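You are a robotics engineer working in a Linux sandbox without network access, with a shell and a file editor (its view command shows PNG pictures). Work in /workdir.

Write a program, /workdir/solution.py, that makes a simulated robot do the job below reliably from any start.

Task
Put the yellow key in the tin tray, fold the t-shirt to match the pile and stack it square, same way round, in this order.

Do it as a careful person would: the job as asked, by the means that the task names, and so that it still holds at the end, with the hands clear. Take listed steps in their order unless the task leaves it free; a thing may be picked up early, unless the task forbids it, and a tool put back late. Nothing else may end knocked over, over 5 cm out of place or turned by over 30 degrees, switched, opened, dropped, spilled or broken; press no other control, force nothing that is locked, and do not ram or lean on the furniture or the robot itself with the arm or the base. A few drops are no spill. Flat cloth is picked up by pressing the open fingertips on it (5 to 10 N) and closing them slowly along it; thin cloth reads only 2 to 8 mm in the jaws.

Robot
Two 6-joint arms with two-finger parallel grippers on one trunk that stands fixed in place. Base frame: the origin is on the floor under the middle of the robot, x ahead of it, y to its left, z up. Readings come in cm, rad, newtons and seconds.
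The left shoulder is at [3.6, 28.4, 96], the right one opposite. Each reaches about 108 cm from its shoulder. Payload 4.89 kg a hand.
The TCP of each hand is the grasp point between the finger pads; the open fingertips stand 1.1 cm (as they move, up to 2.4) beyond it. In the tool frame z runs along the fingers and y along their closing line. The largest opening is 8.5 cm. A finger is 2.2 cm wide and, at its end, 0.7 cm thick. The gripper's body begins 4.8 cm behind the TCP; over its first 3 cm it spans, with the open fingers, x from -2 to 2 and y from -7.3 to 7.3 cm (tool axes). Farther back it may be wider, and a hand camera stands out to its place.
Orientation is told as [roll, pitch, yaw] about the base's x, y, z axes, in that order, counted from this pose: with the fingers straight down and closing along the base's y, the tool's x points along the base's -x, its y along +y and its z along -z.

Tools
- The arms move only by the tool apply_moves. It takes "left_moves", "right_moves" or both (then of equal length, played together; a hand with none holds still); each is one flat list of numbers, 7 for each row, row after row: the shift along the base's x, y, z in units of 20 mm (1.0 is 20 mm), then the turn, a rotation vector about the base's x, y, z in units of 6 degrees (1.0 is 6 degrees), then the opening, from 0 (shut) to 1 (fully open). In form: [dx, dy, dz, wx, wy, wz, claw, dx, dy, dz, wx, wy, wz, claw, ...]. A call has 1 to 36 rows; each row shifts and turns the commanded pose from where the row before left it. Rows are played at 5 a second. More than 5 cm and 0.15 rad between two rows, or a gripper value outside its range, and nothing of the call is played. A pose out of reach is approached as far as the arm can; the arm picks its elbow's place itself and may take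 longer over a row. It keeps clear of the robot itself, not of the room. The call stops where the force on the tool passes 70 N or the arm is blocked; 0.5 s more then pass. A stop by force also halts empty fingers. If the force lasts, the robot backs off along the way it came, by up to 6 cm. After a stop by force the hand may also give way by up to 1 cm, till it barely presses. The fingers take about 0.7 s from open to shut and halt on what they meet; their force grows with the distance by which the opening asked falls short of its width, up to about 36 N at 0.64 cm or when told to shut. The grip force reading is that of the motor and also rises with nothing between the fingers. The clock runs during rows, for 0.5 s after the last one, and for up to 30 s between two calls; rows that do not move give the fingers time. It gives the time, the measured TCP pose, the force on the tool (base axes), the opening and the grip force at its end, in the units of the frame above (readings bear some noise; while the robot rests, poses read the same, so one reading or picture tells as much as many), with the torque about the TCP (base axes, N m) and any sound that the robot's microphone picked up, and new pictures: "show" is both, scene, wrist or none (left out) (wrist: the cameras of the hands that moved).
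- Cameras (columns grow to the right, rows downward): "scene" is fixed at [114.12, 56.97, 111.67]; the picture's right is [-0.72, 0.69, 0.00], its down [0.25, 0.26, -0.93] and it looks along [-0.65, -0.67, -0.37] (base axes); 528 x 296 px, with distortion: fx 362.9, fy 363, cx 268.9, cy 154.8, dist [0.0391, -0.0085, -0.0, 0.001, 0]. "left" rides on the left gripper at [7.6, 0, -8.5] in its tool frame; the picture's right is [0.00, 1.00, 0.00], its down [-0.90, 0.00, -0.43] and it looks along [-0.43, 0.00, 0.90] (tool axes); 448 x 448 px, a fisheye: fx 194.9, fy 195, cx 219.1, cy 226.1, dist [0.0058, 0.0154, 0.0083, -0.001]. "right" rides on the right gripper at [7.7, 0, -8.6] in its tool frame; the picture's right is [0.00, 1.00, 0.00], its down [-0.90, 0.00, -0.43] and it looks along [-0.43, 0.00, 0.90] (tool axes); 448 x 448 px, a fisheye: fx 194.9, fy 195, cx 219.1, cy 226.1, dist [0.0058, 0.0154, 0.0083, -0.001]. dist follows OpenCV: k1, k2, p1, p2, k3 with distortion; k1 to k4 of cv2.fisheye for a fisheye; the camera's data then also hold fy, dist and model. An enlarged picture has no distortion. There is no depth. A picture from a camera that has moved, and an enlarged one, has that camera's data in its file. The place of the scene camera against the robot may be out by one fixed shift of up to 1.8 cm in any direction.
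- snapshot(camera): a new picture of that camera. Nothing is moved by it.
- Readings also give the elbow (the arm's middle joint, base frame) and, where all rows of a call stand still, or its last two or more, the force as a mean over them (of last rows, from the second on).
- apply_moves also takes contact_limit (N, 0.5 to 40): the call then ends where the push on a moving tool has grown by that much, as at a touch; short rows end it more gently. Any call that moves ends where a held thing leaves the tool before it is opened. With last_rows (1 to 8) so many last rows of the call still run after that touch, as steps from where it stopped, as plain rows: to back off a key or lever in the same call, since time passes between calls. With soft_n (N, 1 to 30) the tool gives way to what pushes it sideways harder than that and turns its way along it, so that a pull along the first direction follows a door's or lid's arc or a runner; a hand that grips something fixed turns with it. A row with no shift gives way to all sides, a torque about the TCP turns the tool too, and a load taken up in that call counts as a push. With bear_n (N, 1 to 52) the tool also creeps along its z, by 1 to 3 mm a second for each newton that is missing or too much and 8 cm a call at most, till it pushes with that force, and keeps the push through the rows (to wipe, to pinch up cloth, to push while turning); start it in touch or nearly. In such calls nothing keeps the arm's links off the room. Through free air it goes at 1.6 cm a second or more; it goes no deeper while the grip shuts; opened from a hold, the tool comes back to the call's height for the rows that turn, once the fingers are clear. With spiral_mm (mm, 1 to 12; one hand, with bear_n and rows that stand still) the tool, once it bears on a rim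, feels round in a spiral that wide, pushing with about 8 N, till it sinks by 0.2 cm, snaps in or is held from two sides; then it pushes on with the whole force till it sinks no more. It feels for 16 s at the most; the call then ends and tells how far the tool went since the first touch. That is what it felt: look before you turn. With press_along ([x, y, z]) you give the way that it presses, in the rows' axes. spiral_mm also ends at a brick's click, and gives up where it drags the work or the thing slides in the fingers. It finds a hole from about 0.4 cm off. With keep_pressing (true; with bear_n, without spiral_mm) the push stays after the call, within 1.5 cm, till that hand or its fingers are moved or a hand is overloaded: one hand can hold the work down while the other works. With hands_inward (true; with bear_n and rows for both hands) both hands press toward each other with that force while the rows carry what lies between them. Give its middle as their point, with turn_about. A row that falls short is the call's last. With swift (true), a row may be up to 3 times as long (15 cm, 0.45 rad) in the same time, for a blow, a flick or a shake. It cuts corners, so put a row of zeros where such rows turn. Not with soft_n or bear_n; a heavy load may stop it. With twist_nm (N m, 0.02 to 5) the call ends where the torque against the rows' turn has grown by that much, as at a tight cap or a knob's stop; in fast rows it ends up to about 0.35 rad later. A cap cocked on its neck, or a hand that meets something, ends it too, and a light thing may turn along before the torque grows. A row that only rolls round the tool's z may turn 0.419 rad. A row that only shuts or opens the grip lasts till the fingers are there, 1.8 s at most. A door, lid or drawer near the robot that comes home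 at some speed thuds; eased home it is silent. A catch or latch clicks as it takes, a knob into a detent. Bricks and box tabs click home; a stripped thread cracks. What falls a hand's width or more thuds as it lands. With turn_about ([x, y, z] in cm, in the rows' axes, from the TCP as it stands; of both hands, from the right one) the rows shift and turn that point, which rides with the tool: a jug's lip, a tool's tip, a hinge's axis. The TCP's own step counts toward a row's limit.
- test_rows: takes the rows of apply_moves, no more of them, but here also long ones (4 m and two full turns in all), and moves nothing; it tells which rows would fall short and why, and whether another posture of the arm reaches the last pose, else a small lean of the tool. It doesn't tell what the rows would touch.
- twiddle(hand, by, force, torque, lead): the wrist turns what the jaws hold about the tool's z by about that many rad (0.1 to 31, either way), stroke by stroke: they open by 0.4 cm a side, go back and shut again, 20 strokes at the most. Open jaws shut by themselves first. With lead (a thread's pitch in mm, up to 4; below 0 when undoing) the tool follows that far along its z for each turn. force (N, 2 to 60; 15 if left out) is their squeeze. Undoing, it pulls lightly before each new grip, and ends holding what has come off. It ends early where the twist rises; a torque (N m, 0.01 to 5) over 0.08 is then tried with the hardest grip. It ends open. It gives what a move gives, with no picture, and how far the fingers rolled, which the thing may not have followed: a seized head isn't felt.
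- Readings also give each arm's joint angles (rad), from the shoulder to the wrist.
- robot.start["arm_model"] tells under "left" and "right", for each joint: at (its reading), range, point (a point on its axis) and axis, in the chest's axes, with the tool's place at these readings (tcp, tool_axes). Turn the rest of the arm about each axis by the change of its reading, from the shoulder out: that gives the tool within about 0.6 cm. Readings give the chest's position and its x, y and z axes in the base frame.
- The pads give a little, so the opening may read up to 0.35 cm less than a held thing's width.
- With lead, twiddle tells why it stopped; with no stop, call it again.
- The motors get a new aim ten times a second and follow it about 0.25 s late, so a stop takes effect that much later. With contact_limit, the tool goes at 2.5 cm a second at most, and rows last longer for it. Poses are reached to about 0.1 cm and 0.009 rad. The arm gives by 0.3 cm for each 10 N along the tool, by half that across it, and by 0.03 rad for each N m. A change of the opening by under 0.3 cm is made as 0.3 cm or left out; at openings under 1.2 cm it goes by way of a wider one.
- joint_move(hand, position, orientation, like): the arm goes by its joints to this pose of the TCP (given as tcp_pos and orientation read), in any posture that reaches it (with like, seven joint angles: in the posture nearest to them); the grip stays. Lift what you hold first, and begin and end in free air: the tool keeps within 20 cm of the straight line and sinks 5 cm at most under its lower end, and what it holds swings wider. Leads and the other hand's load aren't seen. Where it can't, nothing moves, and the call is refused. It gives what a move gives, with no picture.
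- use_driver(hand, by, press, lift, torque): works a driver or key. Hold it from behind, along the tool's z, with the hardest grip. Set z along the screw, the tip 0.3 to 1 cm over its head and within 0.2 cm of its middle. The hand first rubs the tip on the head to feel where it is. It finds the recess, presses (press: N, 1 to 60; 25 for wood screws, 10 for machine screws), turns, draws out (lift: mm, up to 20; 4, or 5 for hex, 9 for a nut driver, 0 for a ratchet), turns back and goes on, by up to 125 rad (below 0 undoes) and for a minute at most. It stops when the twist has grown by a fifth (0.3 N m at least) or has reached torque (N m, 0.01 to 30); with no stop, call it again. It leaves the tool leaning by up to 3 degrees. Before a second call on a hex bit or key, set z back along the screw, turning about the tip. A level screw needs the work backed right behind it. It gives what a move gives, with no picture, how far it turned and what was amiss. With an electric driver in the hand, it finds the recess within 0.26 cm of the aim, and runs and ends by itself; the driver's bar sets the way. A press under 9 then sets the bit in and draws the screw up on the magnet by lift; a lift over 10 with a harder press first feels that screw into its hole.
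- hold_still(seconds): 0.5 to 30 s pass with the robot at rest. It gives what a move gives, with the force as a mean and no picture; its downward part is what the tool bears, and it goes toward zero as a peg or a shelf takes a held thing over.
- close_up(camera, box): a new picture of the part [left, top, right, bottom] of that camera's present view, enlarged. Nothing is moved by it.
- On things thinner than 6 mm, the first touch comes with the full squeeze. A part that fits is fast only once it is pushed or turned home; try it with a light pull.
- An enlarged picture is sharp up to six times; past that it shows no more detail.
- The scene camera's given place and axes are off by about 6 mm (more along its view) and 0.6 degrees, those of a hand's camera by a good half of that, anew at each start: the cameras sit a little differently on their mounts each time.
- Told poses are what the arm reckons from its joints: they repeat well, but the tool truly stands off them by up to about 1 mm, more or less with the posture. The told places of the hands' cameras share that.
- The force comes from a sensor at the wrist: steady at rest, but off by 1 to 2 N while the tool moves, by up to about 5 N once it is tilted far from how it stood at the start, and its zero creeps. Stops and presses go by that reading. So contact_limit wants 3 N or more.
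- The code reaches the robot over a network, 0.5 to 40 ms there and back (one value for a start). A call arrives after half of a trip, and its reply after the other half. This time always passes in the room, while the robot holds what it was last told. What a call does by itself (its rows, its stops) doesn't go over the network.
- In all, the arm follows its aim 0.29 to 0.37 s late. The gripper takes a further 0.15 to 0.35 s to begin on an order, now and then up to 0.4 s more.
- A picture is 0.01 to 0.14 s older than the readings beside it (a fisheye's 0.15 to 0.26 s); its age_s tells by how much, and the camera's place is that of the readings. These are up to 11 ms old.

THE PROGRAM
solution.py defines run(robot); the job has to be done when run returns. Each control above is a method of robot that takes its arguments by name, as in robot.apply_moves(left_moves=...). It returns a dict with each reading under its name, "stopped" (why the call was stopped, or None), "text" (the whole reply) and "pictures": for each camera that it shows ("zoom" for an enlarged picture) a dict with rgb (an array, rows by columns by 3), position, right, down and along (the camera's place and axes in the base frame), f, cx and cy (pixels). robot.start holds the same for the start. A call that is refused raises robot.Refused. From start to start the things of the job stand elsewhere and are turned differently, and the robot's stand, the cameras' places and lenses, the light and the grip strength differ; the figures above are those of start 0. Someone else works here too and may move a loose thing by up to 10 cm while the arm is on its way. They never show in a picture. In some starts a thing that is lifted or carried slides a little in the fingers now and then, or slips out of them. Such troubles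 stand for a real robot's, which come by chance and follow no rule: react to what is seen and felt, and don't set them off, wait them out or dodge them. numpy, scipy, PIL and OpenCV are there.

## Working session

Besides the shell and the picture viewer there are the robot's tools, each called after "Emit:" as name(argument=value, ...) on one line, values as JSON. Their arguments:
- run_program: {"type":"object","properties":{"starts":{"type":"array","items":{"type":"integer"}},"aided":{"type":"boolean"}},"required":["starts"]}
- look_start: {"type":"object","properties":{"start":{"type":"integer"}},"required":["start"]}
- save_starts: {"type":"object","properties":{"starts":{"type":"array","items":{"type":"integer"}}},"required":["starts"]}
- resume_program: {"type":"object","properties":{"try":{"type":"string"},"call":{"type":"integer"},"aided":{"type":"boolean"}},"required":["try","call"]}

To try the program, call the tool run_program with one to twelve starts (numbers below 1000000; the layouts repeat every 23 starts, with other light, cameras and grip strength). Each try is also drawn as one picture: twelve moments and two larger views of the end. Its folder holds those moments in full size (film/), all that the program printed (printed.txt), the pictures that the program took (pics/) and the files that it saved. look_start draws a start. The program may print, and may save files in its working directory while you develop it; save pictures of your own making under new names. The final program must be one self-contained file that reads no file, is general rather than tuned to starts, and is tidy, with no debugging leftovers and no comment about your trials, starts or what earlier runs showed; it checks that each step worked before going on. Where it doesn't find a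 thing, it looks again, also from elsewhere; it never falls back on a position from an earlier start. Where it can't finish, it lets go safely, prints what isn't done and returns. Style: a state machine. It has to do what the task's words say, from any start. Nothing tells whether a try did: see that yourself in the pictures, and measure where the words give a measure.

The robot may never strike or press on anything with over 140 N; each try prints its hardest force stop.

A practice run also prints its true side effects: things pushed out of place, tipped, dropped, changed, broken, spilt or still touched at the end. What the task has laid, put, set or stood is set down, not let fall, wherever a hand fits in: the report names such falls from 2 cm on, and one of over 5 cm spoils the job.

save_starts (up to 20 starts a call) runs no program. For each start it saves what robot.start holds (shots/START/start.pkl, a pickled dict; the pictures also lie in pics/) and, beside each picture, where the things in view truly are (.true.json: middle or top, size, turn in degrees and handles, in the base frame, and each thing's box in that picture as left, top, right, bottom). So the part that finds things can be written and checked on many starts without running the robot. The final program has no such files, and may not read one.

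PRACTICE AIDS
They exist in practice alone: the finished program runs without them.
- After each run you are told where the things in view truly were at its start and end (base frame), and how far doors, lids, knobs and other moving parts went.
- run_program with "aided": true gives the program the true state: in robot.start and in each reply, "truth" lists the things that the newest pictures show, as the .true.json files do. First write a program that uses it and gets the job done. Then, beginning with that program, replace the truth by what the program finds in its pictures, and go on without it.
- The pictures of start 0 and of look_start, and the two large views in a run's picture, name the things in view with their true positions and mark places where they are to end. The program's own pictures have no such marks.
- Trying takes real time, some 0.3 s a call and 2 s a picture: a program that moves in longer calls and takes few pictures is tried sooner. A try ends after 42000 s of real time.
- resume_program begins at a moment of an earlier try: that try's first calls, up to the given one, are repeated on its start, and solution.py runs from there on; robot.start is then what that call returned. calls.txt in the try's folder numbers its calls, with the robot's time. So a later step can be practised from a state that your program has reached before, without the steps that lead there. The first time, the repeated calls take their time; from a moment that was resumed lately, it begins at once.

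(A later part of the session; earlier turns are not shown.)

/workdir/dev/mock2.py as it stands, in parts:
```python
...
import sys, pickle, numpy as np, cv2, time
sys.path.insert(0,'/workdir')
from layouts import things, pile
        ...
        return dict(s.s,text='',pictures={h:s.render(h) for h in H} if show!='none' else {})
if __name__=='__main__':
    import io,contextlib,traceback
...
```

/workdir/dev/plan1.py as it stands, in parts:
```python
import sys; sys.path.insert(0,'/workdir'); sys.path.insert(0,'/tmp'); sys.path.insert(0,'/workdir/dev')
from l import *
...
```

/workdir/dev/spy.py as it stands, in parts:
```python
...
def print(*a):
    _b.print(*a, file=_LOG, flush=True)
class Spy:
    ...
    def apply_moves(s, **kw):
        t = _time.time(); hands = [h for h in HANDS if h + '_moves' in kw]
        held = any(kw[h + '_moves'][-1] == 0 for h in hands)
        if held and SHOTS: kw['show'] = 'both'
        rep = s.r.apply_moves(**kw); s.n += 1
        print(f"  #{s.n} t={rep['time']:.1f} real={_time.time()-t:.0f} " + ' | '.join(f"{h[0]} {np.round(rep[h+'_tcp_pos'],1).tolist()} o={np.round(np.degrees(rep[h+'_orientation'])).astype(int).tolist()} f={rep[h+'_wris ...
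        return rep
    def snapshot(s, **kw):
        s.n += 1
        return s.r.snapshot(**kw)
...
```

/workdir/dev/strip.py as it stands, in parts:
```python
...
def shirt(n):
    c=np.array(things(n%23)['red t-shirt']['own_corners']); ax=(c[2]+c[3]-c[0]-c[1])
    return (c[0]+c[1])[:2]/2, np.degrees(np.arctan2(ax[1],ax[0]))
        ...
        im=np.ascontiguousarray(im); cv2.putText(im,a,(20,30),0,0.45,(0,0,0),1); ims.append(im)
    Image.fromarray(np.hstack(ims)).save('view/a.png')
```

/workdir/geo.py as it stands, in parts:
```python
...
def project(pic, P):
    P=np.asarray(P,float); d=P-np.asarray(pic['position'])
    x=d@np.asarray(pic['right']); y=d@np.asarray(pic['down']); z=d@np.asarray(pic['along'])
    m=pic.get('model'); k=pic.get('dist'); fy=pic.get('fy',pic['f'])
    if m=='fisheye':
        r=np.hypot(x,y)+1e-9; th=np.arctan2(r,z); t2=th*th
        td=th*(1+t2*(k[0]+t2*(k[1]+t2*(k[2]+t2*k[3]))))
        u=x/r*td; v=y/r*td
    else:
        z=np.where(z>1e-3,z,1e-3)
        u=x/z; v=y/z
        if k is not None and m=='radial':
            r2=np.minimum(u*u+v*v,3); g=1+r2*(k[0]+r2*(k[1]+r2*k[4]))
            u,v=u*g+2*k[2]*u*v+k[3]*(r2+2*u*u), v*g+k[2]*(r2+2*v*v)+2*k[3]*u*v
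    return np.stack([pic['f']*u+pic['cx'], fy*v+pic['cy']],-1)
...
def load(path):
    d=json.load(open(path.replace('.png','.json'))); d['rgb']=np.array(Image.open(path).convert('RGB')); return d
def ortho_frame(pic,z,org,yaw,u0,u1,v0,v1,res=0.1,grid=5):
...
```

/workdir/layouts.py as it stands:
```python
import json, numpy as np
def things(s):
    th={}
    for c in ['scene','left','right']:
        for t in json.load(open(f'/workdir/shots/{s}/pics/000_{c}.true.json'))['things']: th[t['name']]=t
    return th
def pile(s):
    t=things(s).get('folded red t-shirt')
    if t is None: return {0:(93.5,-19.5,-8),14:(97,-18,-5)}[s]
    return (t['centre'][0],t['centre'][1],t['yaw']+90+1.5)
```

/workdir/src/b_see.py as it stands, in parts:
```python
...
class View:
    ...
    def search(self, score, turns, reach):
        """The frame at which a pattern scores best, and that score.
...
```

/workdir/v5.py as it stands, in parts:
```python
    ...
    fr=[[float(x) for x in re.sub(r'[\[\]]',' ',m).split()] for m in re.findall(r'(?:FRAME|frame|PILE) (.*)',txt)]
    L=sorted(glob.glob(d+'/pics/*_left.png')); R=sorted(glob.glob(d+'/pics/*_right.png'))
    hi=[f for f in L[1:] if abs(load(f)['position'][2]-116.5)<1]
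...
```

Emit:
run_program(starts=[0,1,3,4,5,7,10,12,13,16,17,21])

```text
start 0: the program ran to its end; ended at 46 s after 23 calls; force stops 0; side effects: none; picture: runs/011_start0/film.png
truly, at the start (base frame, cm): yellow key middle [67.5, -15.9, 74.9], turned 66.0 degrees; key tray top [65.0, -27.0, 74.4], turned -90.0 degrees; red t-shirt middle [88.1, 22.0, 74.2], its own corners (two of the hem, then the upper outer ends) [[63.5, 2.0, 74.2], [60.9, 38.3, 74.3], [98.8, 50.3, 74.3], [102.8, -4.4, 74.3]], the middle of its top edge [110.4, 23.7, 74.2], 100% lying open; tin tray middle [65.0, -27.0, 75.1], turned -90.0 degrees
truly, at the end (base frame, cm): yellow key middle [64.7, -26.8, 75.3], turned -1.0 degrees; key tray top [65.0, -27.0, 74.4], turned -90.0 degrees; red t-shirt middle [88.1, 22.0, 74.2], its own corners (two of the hem, then the upper outer ends) [[63.5, 2.0, 74.2], [60.9, 38.3, 74.3], [98.8, 50.3, 74.3], [102.8, -4.4, 74.3]], the middle of its top edge [110.4, 23.7, 74.2], 100% lying open; tin tray middle [65.0, -27.0, 75.1], turned -90.0 degrees; folded red t-shirt middle [91.4, -22.3, 77.1], turned -92.0 degrees; folded red t-shirt middle [91.1, -23.4, 75.0], turned -95.0 degrees

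start 1: the program ran to its end; ended at 40 s after 18 calls; force stops 0; side effects: none; picture: runs/011_start1/film.png
truly, at the start (base frame, cm): yellow key middle [58.7, -4.5, 74.9], turned 12.0 degrees; key tray top [60.0, -22.0, 74.4], turned -90.0 degrees; red t-shirt middle [86.5, 21.0, 74.2], its own corners (two of the hem, then the upper outer ends) [[60.3, 3.1, 74.2], [60.8, 39.6, 74.3], [99.6, 48.2, 74.3], [98.8, -6.7, 74.3]], the middle of its top edge [108.9, 20.7, 74.2], 100% lying open; tin tray middle [60.0, -22.0, 75.1], turned -90.0 degrees; folded red t-shirt middle [84.7, -17.7, 77.1], turned -80.0 degrees; folded red t-shirt middle [85.0, -17.9, 75.0], turned -83.0 degrees
truly, at the end (base frame, cm): yellow key middle [60.0, -22.3, 75.3], turned -2.0 degrees; key tray top [60.0, -22.0, 74.4], turned -90.0 degrees; red t-shirt middle [86.5, 21.0, 74.2], its own corners (two of the hem, then the upper outer ends) [[60.3, 3.1, 74.2], [60.8, 39.6, 74.2], [99.6, 48.2, 74.2], [98.8, -6.7, 74.2]], the middle of its top edge [108.9, 20.7, 74.2], 100% lying open; tin tray middle [60.0, -22.0, 75.1], turned -90.0 degrees; folded red t-shirt middle [84.6, -18.0, 77.1], turned -79.0 degrees; folded red t-shirt middle [84.9, -17.9, 75.0], turned -83.0 degrees

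start 3: the program ran to its end; ended at 211 s after 131 calls; force stops 0; side effects: none; picture: runs/011_start3/film.png
truly, at the start (base frame, cm): yellow key middle [59.6, 4.9, 74.9], turned 97.0 degrees; key tray top [57.4, -8.5, 74.4], turned 11.0 degrees; red t-shirt middle [80.3, 40.1, 74.2], its own corners (two of the hem, then the upper outer ends) [[53.4, 23.2, 74.2], [55.3, 59.7, 74.3], [94.4, 66.9, 74.3], [91.6, 12.1, 74.3]], the middle of its top edge [102.7, 39.0, 74.2], 100% lying open; tin tray middle [57.4, -8.5, 75.1], turned 11.0 degrees; folded red t-shirt middle [83.1, -6.4, 77.1], turned -100.0 degrees; folded red t-shirt middle [82.7, -7.8, 75.0], turned -103.0 degrees
truly, at the end (base frame, cm): yellow key middle [57.4, -8.8, 75.3], turned 96.0 degrees; key tray top [57.6, -8.9, 74.4], turned 10.0 degrees; red t-shirt middle [80.3, 40.1, 74.2], its own corners (two of the hem, then the upper outer ends) [[53.4, 23.2, 74.2], [55.3, 59.7, 74.3], [94.4, 66.9, 74.3], [91.6, 12.1, 74.3]], the middle of its top edge [102.7, 39.0, 74.2], 100% lying open; tin tray middle [57.6, -8.9, 75.1], turned 10.0 degrees; folded red t-shirt middle [83.1, -6.4, 77.1], turned -100.0 degrees; folded red t-shirt middle [82.7, -7.8, 75.0], turned -103.0 degrees

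start 4: the program ran to its end; ended at 133 s after 58 calls; force stops 0; side effects: none; picture: runs/011_start4/film.png
truly, at the start (base frame, cm): yellow key middle [49.8, -9.5, 74.9], turned -152.0 degrees; key tray top [55.0, -27.0, 74.4], turned -90.0 degrees; red t-shirt middle [78.4, 20.3, 74.2], its own corners (two of the hem, then the upper outer ends) [[50.5, 5.2, 74.2], [54.7, 41.4, 74.2], [94.2, 46.1, 74.3], [87.8, -8.5, 74.3]], the middle of its top edge [100.6, 17.7, 74.2], 100% lying open; tin tray middle [55.0, -27.0, 75.1], turned -90.0 degrees; folded red t-shirt middle [86.2, -23.1, 77.1], turned -107.0 degrees; folded red t-shirt middle [85.8, -23.9, 75.0], turned -110.0 degrees
truly, at the end (base frame, cm): yellow key middle [54.8, -27.3, 75.3], turned 176.0 degrees; key tray top [55.0, -27.0, 74.4], turned -90.0 degrees; red t-shirt middle [78.8, -24.6, 78.6], its own corners (two of the hem, then the upper outer ends) [[94.7, -12.4, 74.2], [92.2, -37.2, 74.2], [71.8, -23.8, 76.8], [74.1, -30.9, 79.7]], the middle of its top edge [74.1, -32.2, 75.5], 35% lying open; folded red t-shirt middle [86.2, -23.1, 77.1], turned -107.0 degrees; folded red t-shirt middle [85.8, -23.9, 75.0], turned -110.0 degrees

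start 5: the program ran to its end; ended at 114 s after 48 calls; force stops 0; side effects: none; picture: runs/011_start5/film.png
truly, at the start (base frame, cm): yellow key middle [62.5, 2.3, 74.9], turned 111.0 degrees; key tray top [65.0, -12.0, 74.4], turned -90.0 degrees; red t-shirt middle [88.0, 38.8, 74.2], its own corners (two of the hem, then the upper outer ends) [[59.0, 25.9, 74.2], [66.0, 61.7, 74.3], [105.7, 63.3, 74.3], [95.2, 9.4, 74.3]], the middle of its top edge [110.0, 34.5, 74.2], 100% lying open; tin tray middle [65.0, -12.0, 75.1], turned -90.0 degrees; folded red t-shirt middle [90.2, -9.7, 77.1], turned -103.0 degrees; folded red t-shirt middle [89.8, -10.8, 75.0], turned -106.0 degrees
truly, at the end (base frame, cm): yellow key middle [65.0, -12.1, 75.3], turned 177.0 degrees; key tray top [65.0, -12.0, 74.4], turned -90.0 degrees; red t-shirt middle [90.6, -8.0, 79.4], its own corners (two of the hem, then the upper outer ends) [[104.6, -2.9, 78.1], [101.8, -14.7, 78.0], [90.5, -12.8, 79.6], [93.8, -12.5, 79.6]], the middle of its top edge [101.5, -11.7, 78.9], 27% lying open; folded red t-shirt middle [90.2, -9.7, 77.1], turned -103.0 degrees; folded red t-shirt middle [89.8, -10.8, 75.0], turned -106.0 degrees; tin tray middle [65.0, -12.0, 75.1], turned -90.0 degrees

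start 7: the program ran to its end; ended at 112 s after 48 calls; force stops 0; side effects: none; picture: runs/011_start7/film.png
truly, at the start (base frame, cm): yellow key middle [60.9, -5.4, 74.9], turned -78.0 degrees; key tray top [60.0, -22.0, 74.4], turned -90.0 degrees; red t-shirt middle [84.8, 27.8, 74.2], its own corners (two of the hem, then the upper outer ends) [[58.2, 10.6, 74.2], [59.5, 47.0, 74.3], [98.5, 54.8, 74.3], [96.5, 0.0, 74.3]], the middle of its top edge [107.2, 27.0, 74.2], 100% lying open; tin tray middle [60.0, -22.0, 75.1], turned -90.0 degrees; folded red t-shirt middle [81.8, -16.7, 77.1], turned -84.0 degrees; folded red t-shirt middle [82.1, -17.1, 75.0], turned -86.0 degrees
truly, at the end (base frame, cm): yellow key middle [60.0, -22.0, 75.3], turned -1.0 degrees; key tray top [60.0, -22.0, 74.4], turned -90.0 degrees; red t-shirt middle [81.7, -15.9, 79.4], its own corners (two of the hem, then the upper outer ends) [[91.1, -5.0, 78.9], [94.1, -18.9, 78.2], [83.1, -19.7, 79.5], [85.0, -20.2, 80.2]], the middle of its top edge [93.8, -14.0, 78.7], 28% lying open; folded red t-shirt middle [81.8, -16.7, 77.1], turned -84.0 degrees; folded red t-shirt middle [82.1, -17.1, 75.0], turned -86.0 degrees; tin tray middle [60.0, -22.0, 75.1], turned -90.0 degrees

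start 10: the program ran to its end; ended at 142 s after 62 calls; force stops 0; side effects: none; picture: runs/011_start10/film.png
truly, at the start (base frame, cm): yellow key middle [68.4, -6.5, 74.9], turned -78.0 degrees; key tray top [65.0, -22.0, 74.4], turned -90.0 degrees; red t-shirt middle [82.9, 25.1, 74.2], its own corners (two of the hem, then the upper outer ends) [[57.3, 6.4, 74.2], [56.6, 42.9, 74.3], [95.1, 52.8, 74.3], [96.1, -2.1, 74.3]], the middle of its top edge [105.3, 25.5, 74.2], 100% lying open; tin tray middle [65.0, -22.0, 75.1], turned -90.0 degrees; folded red t-shirt middle [85.2, -21.7, 77.1], turned -90.0 degrees; folded red t-shirt middle [85.0, -22.6, 75.0], turned -92.0 degrees
truly, at the end (base frame, cm): yellow key middle [64.5, -21.7, 75.3], turned 0.0 degrees; key tray top [65.0, -22.0, 74.4], turned -90.0 degrees; red t-shirt middle [85.3, -21.9, 79.5], its own corners (two of the hem, then the upper outer ends) [[90.8, -11.4, 78.5], [87.5, -31.6, 80.0], [86.2, -21.0, 78.2], [89.1, -26.7, 79.0]], the middle of its top edge [98.2, -20.9, 76.4], 32% lying open; folded red t-shirt middle [85.2, -21.7, 77.1], turned -90.0 degrees; folded red t-shirt middle [85.0, -22.6, 75.0], turned -92.0 degrees; tin tray middle [65.0, -22.0, 75.1], turned -90.0 degrees

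start 12: the program ran to its end; ended at 113 s after 48 calls; force stops 0; side effects: none; picture: runs/011_start12/film.png
truly, at the start (base frame, cm): yellow key middle [57.2, 2.5, 74.9], turned -94.0 degrees; key tray top [60.0, -17.0, 74.4], turned -90.0 degrees; red t-shirt middle [80.7, 34.6, 74.2], its own corners (two of the hem, then the upper outer ends) [[54.8, 16.3, 74.2], [54.7, 52.7, 74.3], [93.3, 62.1, 74.3], [93.5, 7.2, 74.3]], the middle of its top edge [103.1, 34.7, 74.2], 100% lying open; tin tray middle [60.0, -17.0, 75.1], turned -90.0 degrees; folded red t-shirt middle [87.0, -17.1, 77.1], turned -80.0 degrees; folded red t-shirt middle [87.3, -17.2, 75.0], turned -83.0 degrees
truly, at the end (base frame, cm): yellow key middle [60.4, -16.8, 75.3], turned -176.0 degrees; key tray top [60.0, -17.0, 74.4], turned -90.0 degrees; red t-shirt middle [81.4, -19.5, 78.9], its own corners (two of the hem, then the upper outer ends) [[96.8, -5.1, 78.3], [98.5, -19.2, 78.3], [71.2, -19.0, 76.1], [80.4, -26.3, 80.6]], the middle of its top edge [79.8, -28.5, 77.8], 32% lying open; folded red t-shirt middle [87.0, -17.1, 77.1], turned -80.0 degrees; folded red t-shirt middle [87.3, -17.2, 75.0], turned -83.0 degrees; tin tray middle [60.0, -17.0, 75.1], turned -90.0 degrees

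start 13: the program ran to its end; ended at 133 s after 56 calls; force stops 0; side effects: none; picture: runs/011_start13/film.png
truly, at the start (base frame, cm): yellow key middle [74.3, -2.8, 74.9], turned -87.0 degrees; key tray top [70.0, -27.0, 74.4], turned -90.0 degrees; red t-shirt middle [93.1, 25.1, 74.2], its own corners (two of the hem, then the upper outer ends) [[63.5, 13.7, 74.2], [72.3, 49.0, 74.3], [112.0, 48.6, 74.3], [98.7, -4.6, 74.3]], the middle of its top edge [114.8, 19.6, 74.2], 100% lying open; tin tray middle [70.0, -27.0, 75.1], turned -90.0 degrees; folded red t-shirt middle [92.1, -30.3, 77.1], turned -98.0 degrees; folded red t-shirt middle [91.7, -31.8, 75.0], turned -101.0 degrees
truly, at the end (base frame, cm): yellow key middle [69.8, -26.8, 75.3], turned 2.0 degrees; key tray top [70.0, -27.0, 74.4], turned -90.0 degrees; red t-shirt middle [92.5, -23.6, 78.1], its own corners (two of the hem, then the upper outer ends) [[105.5, -15.1, 74.2], [103.8, -30.6, 78.2], [93.5, -20.7, 78.3], [93.1, -27.6, 79.3]], the middle of its top edge [104.2, -24.7, 79.5], 27% lying open; folded red t-shirt middle [92.1, -30.1, 77.1], turned -98.0 degrees; folded red t-shirt middle [91.8, -31.6, 75.0], turned -100.0 degrees; tin tray middle [70.0, -27.0, 75.1], turned -90.0 degrees

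start 16: the program ran to its end; ended at 165 s after 72 calls; force stops 0; side effects: none; picture: runs/011_start16/film.png
truly, at the start (base frame, cm): yellow key middle [54.5, -4.2, 74.9], turned 170.0 degrees; key tray top [55.0, -27.0, 74.4], turned -90.0 degrees; red t-shirt middle [76.1, 20.8, 74.2], its own corners (two of the hem, then the upper outer ends) [[50.3, 2.3, 74.2], [50.0, 38.8, 74.3], [88.5, 48.4, 74.3], [89.1, -6.5, 74.3]], the middle of its top edge [98.5, 21.0, 74.2], 100% lying open; tin tray middle [55.0, -27.0, 75.1], turned -90.0 degrees; folded red t-shirt middle [80.1, -27.6, 77.1], turned -76.0 degrees; folded red t-shirt middle [80.3, -27.7, 75.0], turned -79.0 degrees
truly, at the end (base frame, cm): yellow key middle [54.9, -27.1, 75.3], turned -180.0 degrees; key tray top [55.0, -27.0, 74.4], turned -90.0 degrees; red t-shirt middle [77.7, -20.1, 79.5], its own corners (two of the hem, then the upper outer ends) [[88.2, -16.0, 81.2], [87.8, -14.4, 74.2], [77.2, -9.8, 74.1], [80.8, -21.9, 79.3]], the middle of its top edge [89.8, -20.8, 80.4], 18% lying open; folded red t-shirt middle [80.1, -27.6, 77.1], turned -76.0 degrees; folded red t-shirt middle [80.3, -27.7, 75.0], turned -79.0 degrees; tin tray middle [55.0, -27.0, 75.1], turned -90.0 degrees

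start 17: the program ran to its end; ended at 130 s after 56 calls; force stops 0; side effects: none; picture: runs/011_start17/film.png
truly, at the start (base frame, cm): yellow key middle [67.9, -19.0, 74.9], turned 48.0 degrees; key tray top [60.0, -32.0, 74.4], turned -90.0 degrees; red t-shirt middle [83.6, 19.0, 74.2], its own corners (two of the hem, then the upper outer ends) [[56.3, 2.8, 74.2], [59.1, 39.1, 74.3], [98.3, 45.4, 74.3], [94.2, -9.3, 74.3]], the middle of its top edge [105.9, 17.3, 74.2], 100% lying open; tin tray middle [60.0, -32.0, 75.1], turned -90.0 degrees; folded red t-shirt middle [93.7, -27.3, 77.1], turned -84.0 degrees; folded red t-shirt middle [94.0, -27.7, 75.0], turned -87.0 degrees
truly, at the end (base frame, cm): yellow key middle [60.1, -31.9, 75.3], turned 2.0 degrees; key tray top [60.0, -32.0, 74.4], turned -90.0 degrees; red t-shirt middle [92.1, -20.6, 78.1], its own corners (two of the hem, then the upper outer ends) [[101.7, -10.1, 74.7], [103.6, -24.1, 78.3], [92.4, -26.3, 79.2], [96.0, -24.0, 79.8]], the middle of its top edge [104.9, -20.2, 78.0], 28% lying open; folded red t-shirt middle [93.7, -26.8, 77.1], turned -84.0 degrees; folded red t-shirt middle [93.9, -27.2, 75.0], turned -87.0 degrees

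start 21: the program ran to its end; ended at 125 s after 56 calls; force stops 0; side effects: none; picture: runs/011_start21/film.png
truly, at the start (base frame, cm): yellow key middle [67.2, -3.7, 74.9], turned -78.0 degrees; key tray top [60.0, -27.0, 74.4], turned -90.0 degrees; red t-shirt middle [76.6, 23.6, 74.2], its own corners (two of the hem, then the upper outer ends) [[50.7, 5.3, 74.2], [50.6, 41.7, 74.3], [89.2, 51.1, 74.3], [89.4, -3.8, 74.3]], the middle of its top edge [99.0, 23.7, 74.2], 100% lying open; tin tray middle [60.0, -27.0, 75.1], turned -90.0 degrees; folded red t-shirt middle [90.8, -22.3, 77.1], turned -80.0 degrees; folded red t-shirt middle [91.0, -22.5, 75.0], turned -83.0 degrees
truly, at the end (base frame, cm): yellow key middle [59.7, -25.9, 75.3], turned 19.0 degrees; key tray top [60.0, -27.0, 74.4], turned -90.0 degrees; red t-shirt middle [89.6, -21.2, 79.5], its own corners (two of the hem, then the upper outer ends) [[99.0, -9.9, 78.3], [101.4, -22.1, 78.3], [91.8, -24.7, 79.3], [94.3, -25.5, 79.9]], the middle of its top edge [101.8, -20.2, 78.9], 27% lying open; folded red t-shirt middle [90.8, -22.3, 77.1], turned -80.0 degrees; folded red t-shirt middle [91.0, -22.5, 75.0], turned -83.0 degrees
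```

```bash
cd /workdir; cat > dev/last.py <<'E'
import sys, glob, os, re, numpy as np, cv2
sys.path.insert(0,'/workdir')
from geo import *; from layouts import *
def pl(n): return {0:(91.4,-22.3,-2),14:(93.5,-16.5,17)}.get(n%23,pile(n%23))
run=sys.argv[1]; ims=[]
for d in sorted(glob.glob(f'runs/{run}_start*'),key=lambda d:int(d.split('start')[1])):
    n=int(d.split('start')[1]); f=sorted(glob.glob(d+'/pics/*_right.png'))[-1]; p=pl(n)
    if 'STATE stack' not in open(d+'/log.txt').read(): continue
    im=np.ascontiguousarray(ortho_frame(load(f),78.6,p[:2],p[2],-18,18,-18,18,0.115))
    cv2.putText(im,str(n),(25,30),0,0.6,(0,0,0),2); ims.append(im)
while len(ims)%4: ims.append(ims[0]*0)
Image.fromarray(np.vstack([np.hstack(ims[i:i+4]) for i in range(0,len(ims),4)])).save('view/a.png')
E
python3 dev/last.py 011; for s in 0 1 3 4 10 16 21; do echo "== $s"; grep -v "^  #" runs/011_start$s/log.txt | grep -v "^{" | awk '/STATE/{printf "%s ",$2; next} /TROUBLE/{printf "[%s] ", $0}' | cut -c1-700; echo; done
```

```text
== 0
survey take_key put_key check_key take_key put_key check_key see_shirt [TROUBLE the shirt is not where it was] 

== 1
survey take_key put_key check_key see_shirt fold_right [TROUBLE the cloth is not in the fingers] 

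== 3
survey take_key put_key check_key take_key put_key check_key take_key put_key check_key take_key put_key check_key take_key put_key check_key take_key put_key check_key take_key put_key check_key take_key put_key check_key take_key put_key check_key take_key put_key check_key take_key put_key check_key take_key put_key check_key take_key put_key check_key 

== 4
survey take_key put_key check_key take_key put_key check_key see_shirt fold_right fold_left fold_hem see_packet stack finish 

== 10
survey take_key [TROUBLE the key is not in the fingers] check_key take_key [TROUBLE the key is not in the fingers] check_key take_key put_key check_key see_shirt fold_right fold_left fold_hem see_packet stack finish 

== 16
survey take_key put_key check_key take_key put_key check_key take_key put_key check_key see_shirt fold_right fold_left fold_hem see_packet stack [TROUBLE a hand did not get where it was sent] 

== 21
survey take_key put_key check_key take_key put_key [TROUBLE the key has slipped out of the fingers] check_key see_shirt fold_right fold_left fold_hem see_packet stack finish 
```

View /workdir/view/a.png

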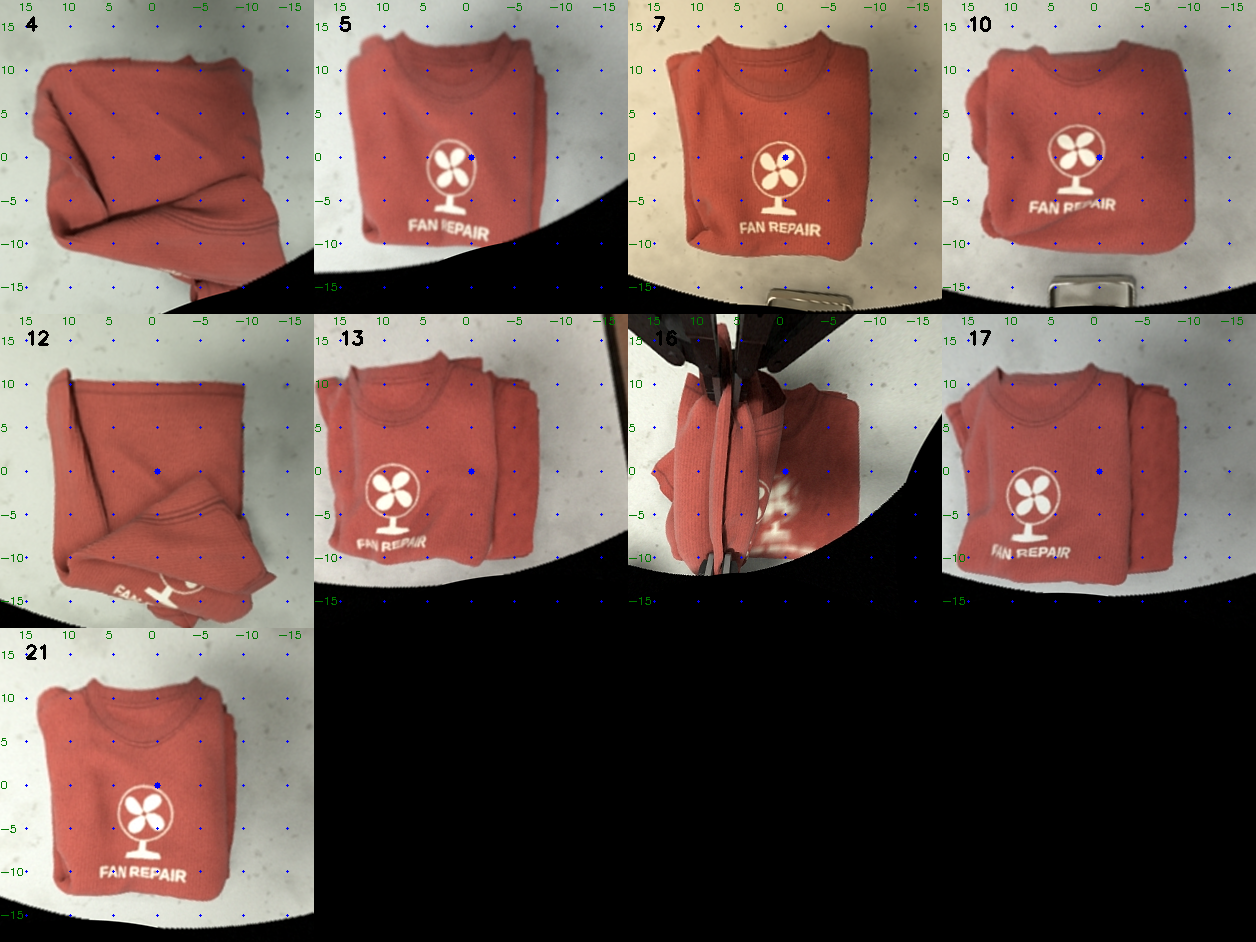

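```bash
cd /workdir; for s in 4 5 7 10 12 13 16 17 21; do echo "== $s $(head -1 runs/011_start$s/log.txt | tr -d "'{}")"; grep -v "^  #\|^STATE\|^{\|TROUBLE" runs/011_start$s/log.txt | sed 's/Frame(origin=array//g; s/np.float64//g' | python3 -c "
import sys,re
t=sys.stdin.read(); t=re.sub(r'(\d+\.\d)\d+',r'\1',t); t=re.sub(r' +',' ',t); print(t.replace('\n',' ; '))"; done; tail -8 runs/011_start16/log.txt | cut -c1-420
```

```text
== 4 du: 0.3, late: 1, arc: 0.42, slack: -0.7, still: True, hem_in: 2.2, land: 1.9, alpha: 25, advance: 0.5, beta: 35, lift: 8, brush: 0.0, gamma: 45
right edge [-14.9 -11.1 -10.4 -9.9 -9.9] share 0.9 ; edges [-15.1 -11.6 -10.6 -10.1 -9.8] [15.3 12.4 10.6 10.3 10. ] share 0.8 ; crease ([51.9, 19.1 , 74.1 ]), yaw=(1.3)) far 23.2 middle [-0. -0. -0. -0.1 -0. -0. -0. -0. ] neck [22.7 -0.3 0.4] yaw -1.8 share 1.0 ; packet ([63.6, 19.1, 74.1 ]), yaw=(3.1)) [23.6 27.7] pile ([ 86.3, -23.5, 77.6 ]), yaw=(-17.5)) [22.5 20.6] ; depth {'left': (3.6), 'right': (3.2)} ; start -15.3 short 0 ; 
== 5 du: 1.5, late: 4, arc: 0.33, slack: -0.7, still: True, hem_in: 1.3, land: 2.3, alpha: 25, advance: 0.0, beta: 35, lift: 8, brush: 0.0, gamma: 55
right edge [ -9.9 -9.8 -10. -10.1 -10.8] share 0.9 ; edges [ -9.9 -10. -10. -10.2 -10.8] [10.5 10.3 10.2 10.4 10.4] share 0.5 ; crease ([58.2, 36.6, 74.1 ]), yaw=(2.2)) far 23.8 middle [-0.3 -0.4 -0.4 -0.4 -0.5 -0.5 -0.5 -0.5] neck [23.4 -0.2 0.4] yaw -0.7 share 1.0 ; packet ([71.2, 36.5, 74.1 ]), yaw=(0.1)) [24.6 21.4] pile ([ 90.7, -10.0, 77.3 ]), yaw=(-13.5)) [22.4 20.6] ; depth {'left': (0.9), 'right': (1.5)} ; start -12.1 short 0 ; 
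== 7 du: 0.9, late: 1, arc: 0.33, slack: -0.7, still: True, hem_in: 1.3, land: 1.9, alpha: 25, advance: 1.0, beta: 35, lift: 8, brush: 0.0, gamma: 55
right edge [-10.3 -10.1 -9.8 -9.5 -9.7] share 0.9 ; edges [-11.1 -10.7 -10.4 -10. -10.1] [10.1 10.1 10.2 10.6 10.9] share 0.5 ; crease ([52.5 , 28.2, 74.1 ]), yaw=(0.1)) far 23.7 middle [2.1 2.1 2.2 2.2 2.2 2.3 2.4 2.4] neck [23.3 2. 0.4] yaw 1.3 share 1.0 ; packet ([64.3, 30.4, 74.1 ]), yaw=(3.6)) [24. 21.8] pile ([ 82.1, -16.9, 77. ]), yaw=(5.5)) [22.8 21. ] ; depth {'left': (1.8), 'right': (2.9)} ; start -12.3 short 0 ; 
== 10 du: 0.6, late: 1, arc: 0.33, slack: 0.6, still: False, hem_in: 2.2, land: 1.9, alpha: 35, advance: 0.5, beta: 35, lift: 8, brush: 0.0, gamma: 55
right edge [-12.8 -9.9 -9.3 -9.2 -9.3] share 0.9 ; edges [-13.9 -11.1 -10.2 -9.6 -9.5] [11.3 11.3 10.8 11. 10.9] share 0.8 ; crease ([56.7, 24.8, 74.1 ]), yaw=(3.6)) far 23.5 middle [-1.6 -1.6 -1.7 -1.8 -1.9 -2. -2.1 -2.2] neck [23.9 -3.4 0.4] yaw -4.6 share 1.0 ; packet ([66.9, 24.4 , 74.1 ]), yaw=(-6.9)) [27. 24.9] pile ([ 85.1, -21.4, 77. ]), yaw=(0.6)) [22.5 20.6] ; depth {'left': (2.0), 'right': (3.5)} ; start -13.9 short 0 ; 
== 12 du: 0.0, late: 1, arc: 0.33, slack: -0.7, still: True, hem_in: 1.3, land: 1.9, alpha: 35, advance: 0.0, beta: 35, lift: 3, brush: 0.0, gamma: 55
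right edge [-11.3 -11. -10.7 -10.3 -10.2] share 0.9 ; edges [-12.3 -11.8 -11.5 -10.8 -10.4] [11.1 10.8 10.5 10. 9.9] share 0.7 ; crease ([53.1, 34.1, 74.1 ]), yaw=(0.9)) far 24.0 middle [-0.8 -0.7 -0.7 -0.7 -0.7 -0.8 -0.8 -0.9] neck [23.6 -1. 0.4] yaw 0.0 share 1.0 ; packet ([66.2, 33.5, 74.1 ]), yaw=(-1.1)) [25.2 23. ] pile ([ 86.0, -17.3, 77.9 ]), yaw=(9.1)) [22.4 20.6] ; depth {'left': (0.7), 'right': (1.9)} ; start -13.0 short 0 ; 
== 13 du: 0.3, late: 1, arc: 0.25, slack: -0.7, still: True, hem_in: 2.2, land: 1.9, alpha: 25, advance: 0.5, beta: 35, lift: 8, brush: 0.0, gamma: 55
right edge [-11.3 -10.9 -10.2 -9.8 -9.9] share 0.9 ; edges [-10.9 -10.5 -10.3 -9.7 -9.9] [12.9 12.3 11.7 11.5 11.1] share 0.6 ; crease ([63.0, 23.4, 74.0 ]), yaw=(2.6)) far 22.4 middle [-1.1 -1.1 -1.1 -1.2 -1.3 -1.4 -1.4 -1.4] neck [21.9 -1.6 0.4] yaw -0.1 share 1.0 ; packet ([74.7, 23.6, 74.0 ]), yaw=(2.5)) [23.8 23. ] pile ([ 92.4, -30.3, 76.7 ]), yaw=(-8.2)) [22.4 20.6] ; depth {'left': (1.2), 'right': (1.1)} ; start -6.9 short 4.5 ; 
== 16 du: 0.9, late: 3, arc: 0.33, slack: -0.7, still: True, hem_in: 2.2, land: 1.9, alpha: 12, advance: 0.0, beta: 35, lift: 14, brush: 0.0, gamma: 55
right edge [-11. -10.7 -10.4 -10.1 -10.2] share 0.9 ; edges [-11.3 -11. -10.6 -10.3 -10.2] [11.1 11. 10.4 10.5 10.4] share 0.8 ; crease ([51.9, 20.1 , 74.1 ]), yaw=(1.4)) far 24.2 middle [-1. -1.1 -1.2 -1.2 -1.2 -1.2 -1.3 -1.4] neck [23.8 -1.3 0.4] yaw -2.8 share 1.0 ; packet ([63.8, 19.1, 74.1 ]), yaw=(1.4)) [24.4 23.2] pile ([ 80.1, -27.8, 77.3 ]), yaw=(13.9)) [22.4 20.2] ; depth {'left': (1.6), 'right': (2.0)} ; start -12.0 short 0 ; left_tcp_pos: [69.0, -22.9, 105.0] ; left_orientation: [-0.0, -0.5, 0.2] ; left_wrist_force: [2.2, 0.6, 1.6] ; left_ft_torque: [-0.0, 0.1, -0.1] ; left_finger_gap: 0.6 ; left_finger_force: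 11.7 ; left_joint angles: [0.7, 0.9, 0.0, 0.6, 1.9, 2.0, 0.9] ; left_elbow: [29.6, 18.0,  ; 
== 17 du: 0.9, late: 3, arc: 0.33, slack: -0.7, still: True, hem_in: 1.3, land: 1.9, alpha: 25, advance: 0.0, beta: 35, lift: 3, brush: 0.0, gamma: 55
right edge [-10.9 -10.7 -10.2 -10.2 -10.3] share 0.9 ; edges [-11.1 -10.8 -10.4 -10.1 -10.3] [10.5 10.5 10.4 10.5 10.3] share 0.9 ; crease ([52.5, 18.5, 74.1 ]), yaw=(0.6)) far 25.1 middle [-0.4 -0.3 -0.4 -0.4 -0.4 -0.4 -0.4 -0.4] neck [24.5 -0.5 0.4] yaw 0.5 share 1.0 ; packet ([65.1, 17.9, 74.1 ]), yaw=(0.3)) [24.8 22.2] pile ([ 93.4, -27.4, 77.6 ]), yaw=(5.6)) [22.8 20.6] ; depth {'left': (1.4), 'right': (2.3)} ; start -5.5 short 5.5 ; 
== 21 du: 1.5, late: 3, arc: 0.33, slack: -0.7, still: True, hem_in: 1.3, land: 1.9, alpha: 25, advance: 1.0, beta: 35, lift: 14, brush: 0.0, gamma: 55
right edge [-10.5 -10.5 -10.4 -10.5 -10.8] share 0.9 ; edges [-10.4 -10.3 -10.2 -10.3 -10.6] [10.4 10.5 10.4 10.7 11. ] share 0.9 ; crease ([52.8, 23.2, 74.1 ]), yaw=(0.3)) far 24.9 middle [-1.3 -1.4 -1.4 -1.5 -1.5 -1.6 -1.6 -1.6] neck [24.8 -1.8 0.4] yaw -2.7 share 1.0 ; packet ([65.6, 22.0 , 74.1 ]), yaw=(-1.0)) [25. 21.8] pile ([ 90.2, -21.9 , 77.9 ]), yaw=(9.6)) [22. 20.2] ; depth {'left': (1.6), 'right': (2.3)} ; start -11.4 short 0 ; 
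left_joint angles: [0.77, 0.911, 0.0, 0.682, 1.991, 2.032, 0.923]
left_elbow: [29.61, 18.08, 
TROUBLE a hand did not get where it was sent
  #68 t=151.4 real=83 l [69.1, -22.8, 105.0] o=[-4, -34, 16] f=[1.4, 0.5, 1.4] gap=0.68 gf=11.3 | r [86.0, -20.0, 105.4] o=[5, 2, 13] f=[-1.0, -0.2, -1.0] gap=0.76 gf=32.2  
  #69 t=159.3 real=603 l [69.0, -22.8, 87.4] o=[-4, -34, 16] f=[2.3, 0.4, 1.7] gap=0.68 gf=11.6 | r [86.0, -19.9, 87.8] o=[5, 2, 13] f=[-0.7, -0.1, 0.4] gap=0.76 gf=32.4  
  #70 t=162.3 real=141 l [69.1, -22.9, 83.0] o=[-4, -34, 15] f=[2.0, -0.5, 4.3] gap=0.68 gf=11.9 | r [85.9, -20.0, 83.2] o=[5, 2, 13] f=[-1.3, -0.8, 1.2] gap=0.76 gf=31.8 STOP stopped in row 12 (left hand): the force on the tool changed by as much as was asked; the  
  #71 t=163.8 real=61 l [69.0, -22.9, 82.9] o=[-4, -34, 15] f=[0.5, -0.1, 2.3] gap=3.36 gf=0.0 | r [86.0, -19.9, 83.2] o=[5, 2, 13] f=[1.0, -0.4, -0.7] gap=3.44 gf=0.1  
  #72 t=165.1 real=39 l [69.0, -22.9, 94.9] o=[-5, -34, 16] f=[-0.4, 0.1, 1.0] gap=3.36 gf=0.1 | r [86.0, -19.9, 95.1] o=[5, 2, 13] f=[0.2, -0.8, -0.6] gap=3.44 gf=0.1  
```

```bash
cd /workdir; cat > dev/stage.py <<'E'
"""stage.py RUN STATE which cam : rectified picture taken in a state, in the true flat-shirt frame or world frame"""
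import sys, glob, os, re, numpy as np, cv2
sys.path.insert(0,'/workdir'); sys.path.insert(0,'/workdir/dev')
from geo import *; from strip import shirt
def calls(d,state):
    out=[];cur=None;n=0
    L=open(d+'/log.txt').read().split('\n'); marks=[]
    for l in L:
        if l.startswith('STATE'): cur=l.split()[1]
        m=re.match(r'  #(\d+)',l)
        if m and cur==state: out.append(int(m.group(1)))
    return out
def pics(d,state,cam):
    return [f for f in (f'{d}/pics/{k:03d}_{cam}.png' for k in calls(d,state)) if os.path.exists(f)]
def dirs(run): return sorted(glob.glob(f'runs/{run}_start*'),key=lambda d:int(d.split('start')[1]))
def sheet(ims,cols,out='view/a.png'):
    while len(ims)%cols: ims.append(ims[0]*0)
    Image.fromarray(np.vstack([np.hstack(ims[i:i+cols]) for i in range(0,len(ims),cols)])).save(out)
def label(im,t):
    im=np.ascontiguousarray(im); cv2.putText(im,str(t),(22,30),0,0.55,(0,0,0),2); return im
if __name__=='__main__':
    run,kind=sys.argv[1:3]; ims=[]
    for d in dirs(run):
        n=int(d.split('start')[1])
        if kind=='strip':
            f=pics(d,'fold_left','left')
            if f: o,y=shirt(n); ims.append(label(ortho_frame(load(f[-1]),74.5,o,y,-4,54,-17,17,0.15),n))
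        if kind=='packet':
            f=pics(d,'see_packet','left'); m=re.search(r'packet Frame\(origin=array\(\[([^\]]*)\]\), yaw=(?:np.float64\()?([-\d.e]+)',open(d+'/log.txt').read())
            if f and m: ims.append(label(ortho_frame(load(f[0]),74.8,[float(x) for x in m.group(1).split(',')],float(m.group(2)),-16,16,-16,16,0.11),n))
    sheet(ims,6 if kind=='strip' else 5,sys.argv[3] if len(sys.argv)>3 else 'view/a.png')
E
python3 dev/stage.py 011 strip view/a.png; python3 dev/stage.py 011 packet view/b.png
```

```text
(no output)
```

View /workdir/view/a.png

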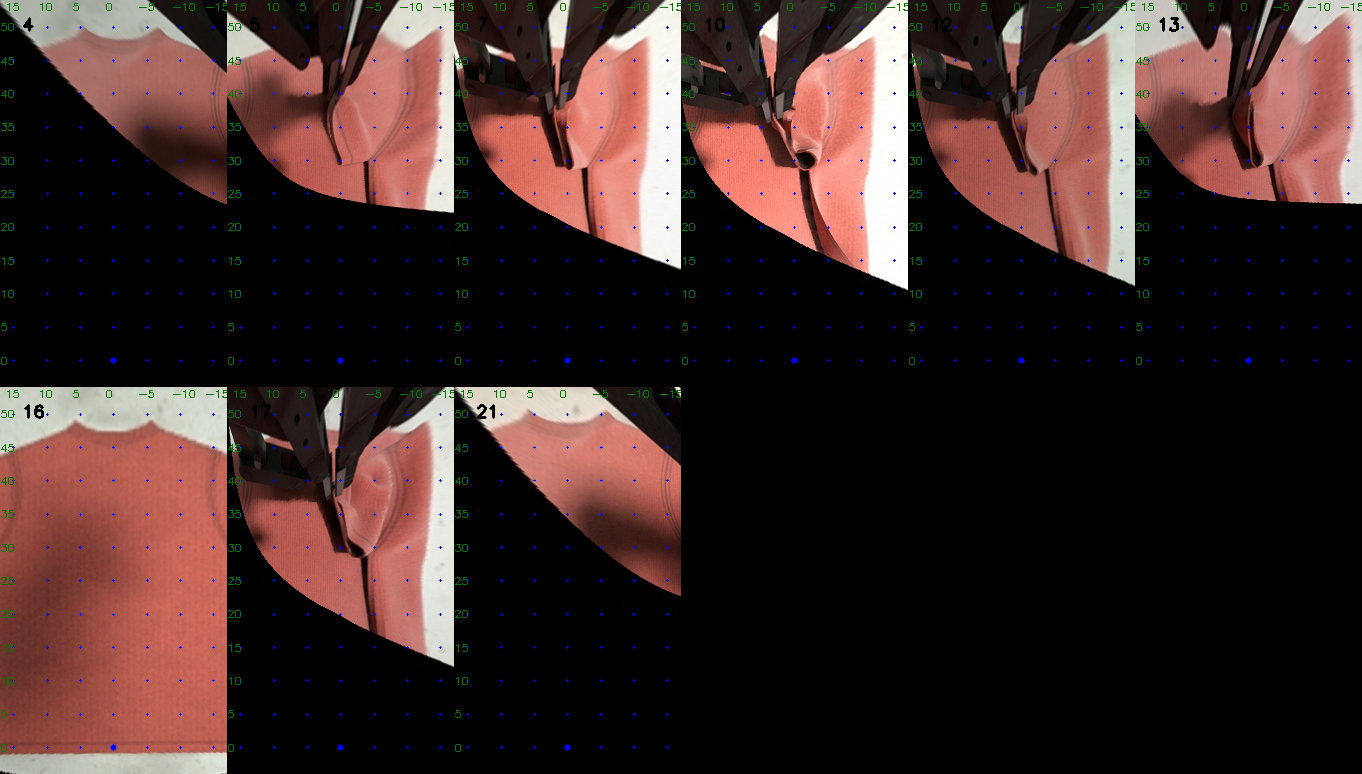

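View /workdir/view/b.png

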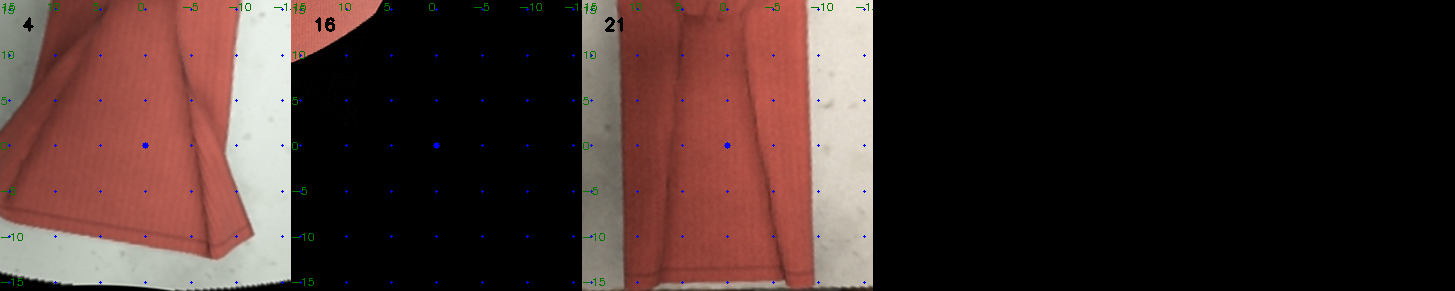

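```bash
cd /workdir; cat runs/011_start5/pics/024_left.json | head -c 600; echo; ls runs/011_start5/pics/*.png | xargs -n1 basename | tr '\n' ' '; echo; head -30 runs/011_start5/calls.txt | cut -c1-120; grep -c . runs/011_start5/calls.txt
```

```text
000_left.png 000_right.png 000_scene.png 001_left.png 001_right.png 002_right.png 009_right.png 014_right.png 015_right.png 017_left.png 021_left.png 021_scene.png 022_left.png 022_scene.png 023_right.png 025_left.png 029_left.png 029_scene.png 030_left.png 030_scene.png 031_right.png 033_left.png 040_left.png 040_right.png 040_scene.png 041_left.png 041_right.png 041_scene.png 042_left.png 042_right.png 042_scene.png 044_left.png 044_right.png 052_left.png 052_right.png 052_scene.png 053_left.png 053_right.png 053_scene.png 054_left.png 054_right.png 054_scene.png 055_left.png 055_right.png 055_scene.png 058_right.png 
1 2.2 s apply_moves
2 6.6 s apply_moves
3 8.1 s apply_moves
4 10.2 s apply_moves
5 12.7 s apply_moves
6 13.6 s apply_moves
7 16.3 s apply_moves
8 17.6 s apply_moves
9 19.3 s apply_moves
10 21.0 s apply_moves
11 24.1 s apply_moves
12 26.0 s apply_moves
13 27.7 s apply_moves
14 30.5 s apply_moves
15 32.0 s apply_moves
16 34.5 s apply_moves
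17 38.2 s apply_moves
18 38.2 s snapshot
19 40.5 s apply_moves
20 42.6 s apply_moves
21 45.2 s apply_moves
22 46.6 s apply_moves
23 49.1 s apply_moves
24 52.5 s apply_moves
25 52.5 s snapshot
26 54.9 s apply_moves
27 57.0 s apply_moves
28 60.0 s apply_moves
29 63.7 s apply_moves
30 65.2 s apply_moves
48cat: runs/011_start5/pics/024_left.json: No such file or directory
```

```bash
cd /workdir; cat > dev/stage.py <<'E'
"""Rectified pictures of a stage, for all starts of a run."""
import sys, glob, os, re, json, numpy as np, cv2
sys.path.insert(0,'/workdir'); sys.path.insert(0,'/workdir/dev')
from geo import *; from strip import shirt
from layouts import pile
def pl(n): return {0:(91.4,-22.3,-2),14:(93.5,-16.5,17)}.get(n%23,pile(n%23))
def index(d):
    """[(picture number, state, log line)]"""
    nums=sorted({int(os.path.basename(f)[:3]) for f in glob.glob(d+'/pics/*.png')})[1:]
    L=open(d+'/log.txt').read().split('\n'); out=[]; cur=None
    if any(' PIC' in l for l in L):
        for l in L:
            if l.startswith('STATE'): cur=l.split()[1]
            if l.startswith('  #') and ' PIC' in l and len(out)<len(nums): out.append((nums[len(out)],cur,l))
        return out
    rows=[]
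    for l in L:
        if l.startswith('STATE'): cur=l.split()[1]
        if l.startswith('  #'): rows.append((cur,l))
    k=0
    from scipy.spatial.transform import Rotation as R
    for n in nums:
        for j in range(k,len(rows)):
            ok=False
            for h,p,o in re.findall(r'([lr]) (\[[^\]]*\]) o=(\[[^\]]*\])',rows[j][1]):
                f=f"{d}/pics/{n:03d}_{'left' if h=='l' else 'right'}.json"
                if os.path.exists(f):
                    c=np.array(eval(p))+R.from_euler('xyz',eval(o),degrees=True).apply([-7.6,0,8.5])
                    ok|=np.linalg.norm(c-json.load(open(f))['position'])<0.45
            if ok: out.append((n,*rows[j])); k=j+1; break
    return out
def pics(d,state,cam):
    return [f for f in (f'{d}/pics/{k:03d}_{cam}.png' for k,s,_ in index(d) if s==state) if os.path.exists(f)]
def dirs(run): return sorted(glob.glob(f'runs/{run}_start*'),key=lambda d:int(d.split('start')[1]))
def sheet(ims,cols,out='view/a.png'):
    cols=min(cols,len(ims))
    while len(ims)%cols: ims.append(ims[0]*0)
    Image.fromarray(np.vstack([np.hstack(ims[i:i+cols]) for i in range(0,len(ims),cols)])).save(out)
def label(im,t):
    im=np.ascontiguousarray(im); cv2.putText(im,str(t),(22,30),0,0.55,(0,0,0),2); return im
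if __name__=='__main__':
    run,kind=sys.argv[1:3]; ims=[]
    for d in dirs(run):
        n=int(d.split('start')[1])
        if kind=='strip':
            f=pics(d,'fold_left','left')
            if f: o,y=shirt(n); ims.append(label(ortho_frame(load(f[-1]),74.5,o,y,-4,54,-17,17,0.15),n))
        if kind=='packet':
            f=pics(d,'see_packet','left'); m=re.search(r'packet Frame\(origin=array\(\[([^\]]*)\]\), yaw=(?:np.float64\()?([-\d.e]+)',open(d+'/log.txt').read())
            if f and m: ims.append(label(ortho_frame(load(f[0]),74.8,[float(x) for x in m.group(1).split(',')],float(m.group(2)),-16,16,-16,16,0.11),n))
    sheet(ims,6 if kind=='strip' else 5,sys.argv[3] if len(sys.argv)>3 else 'view/a.png')
E
python3 dev/stage.py 011 strip view/a.png; python3 dev/stage.py 011 packet view/b.png
python3 - <<'E'
p='/workdir/dev/spy.py'; s=open(p).read()
s=s.replace("'SHORT ' + rep['text'][:300] if 'short' in rep['text'] else '')","'SHORT ' + rep['text'][:150].replace('\\n', ' ') if 'short' in rep['text'] else '', 'PIC' if rep.get('pictures') else '')")
s=s.replace("        s.n += 1\n        return s.r.snapshot(**kw)","        s.n += 1\n        print(f'  #{s.n} snapshot PIC')\n        return s.r.snapshot(**kw)")
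open(p,'w').write(s)
E
```

```text
(no output)
```

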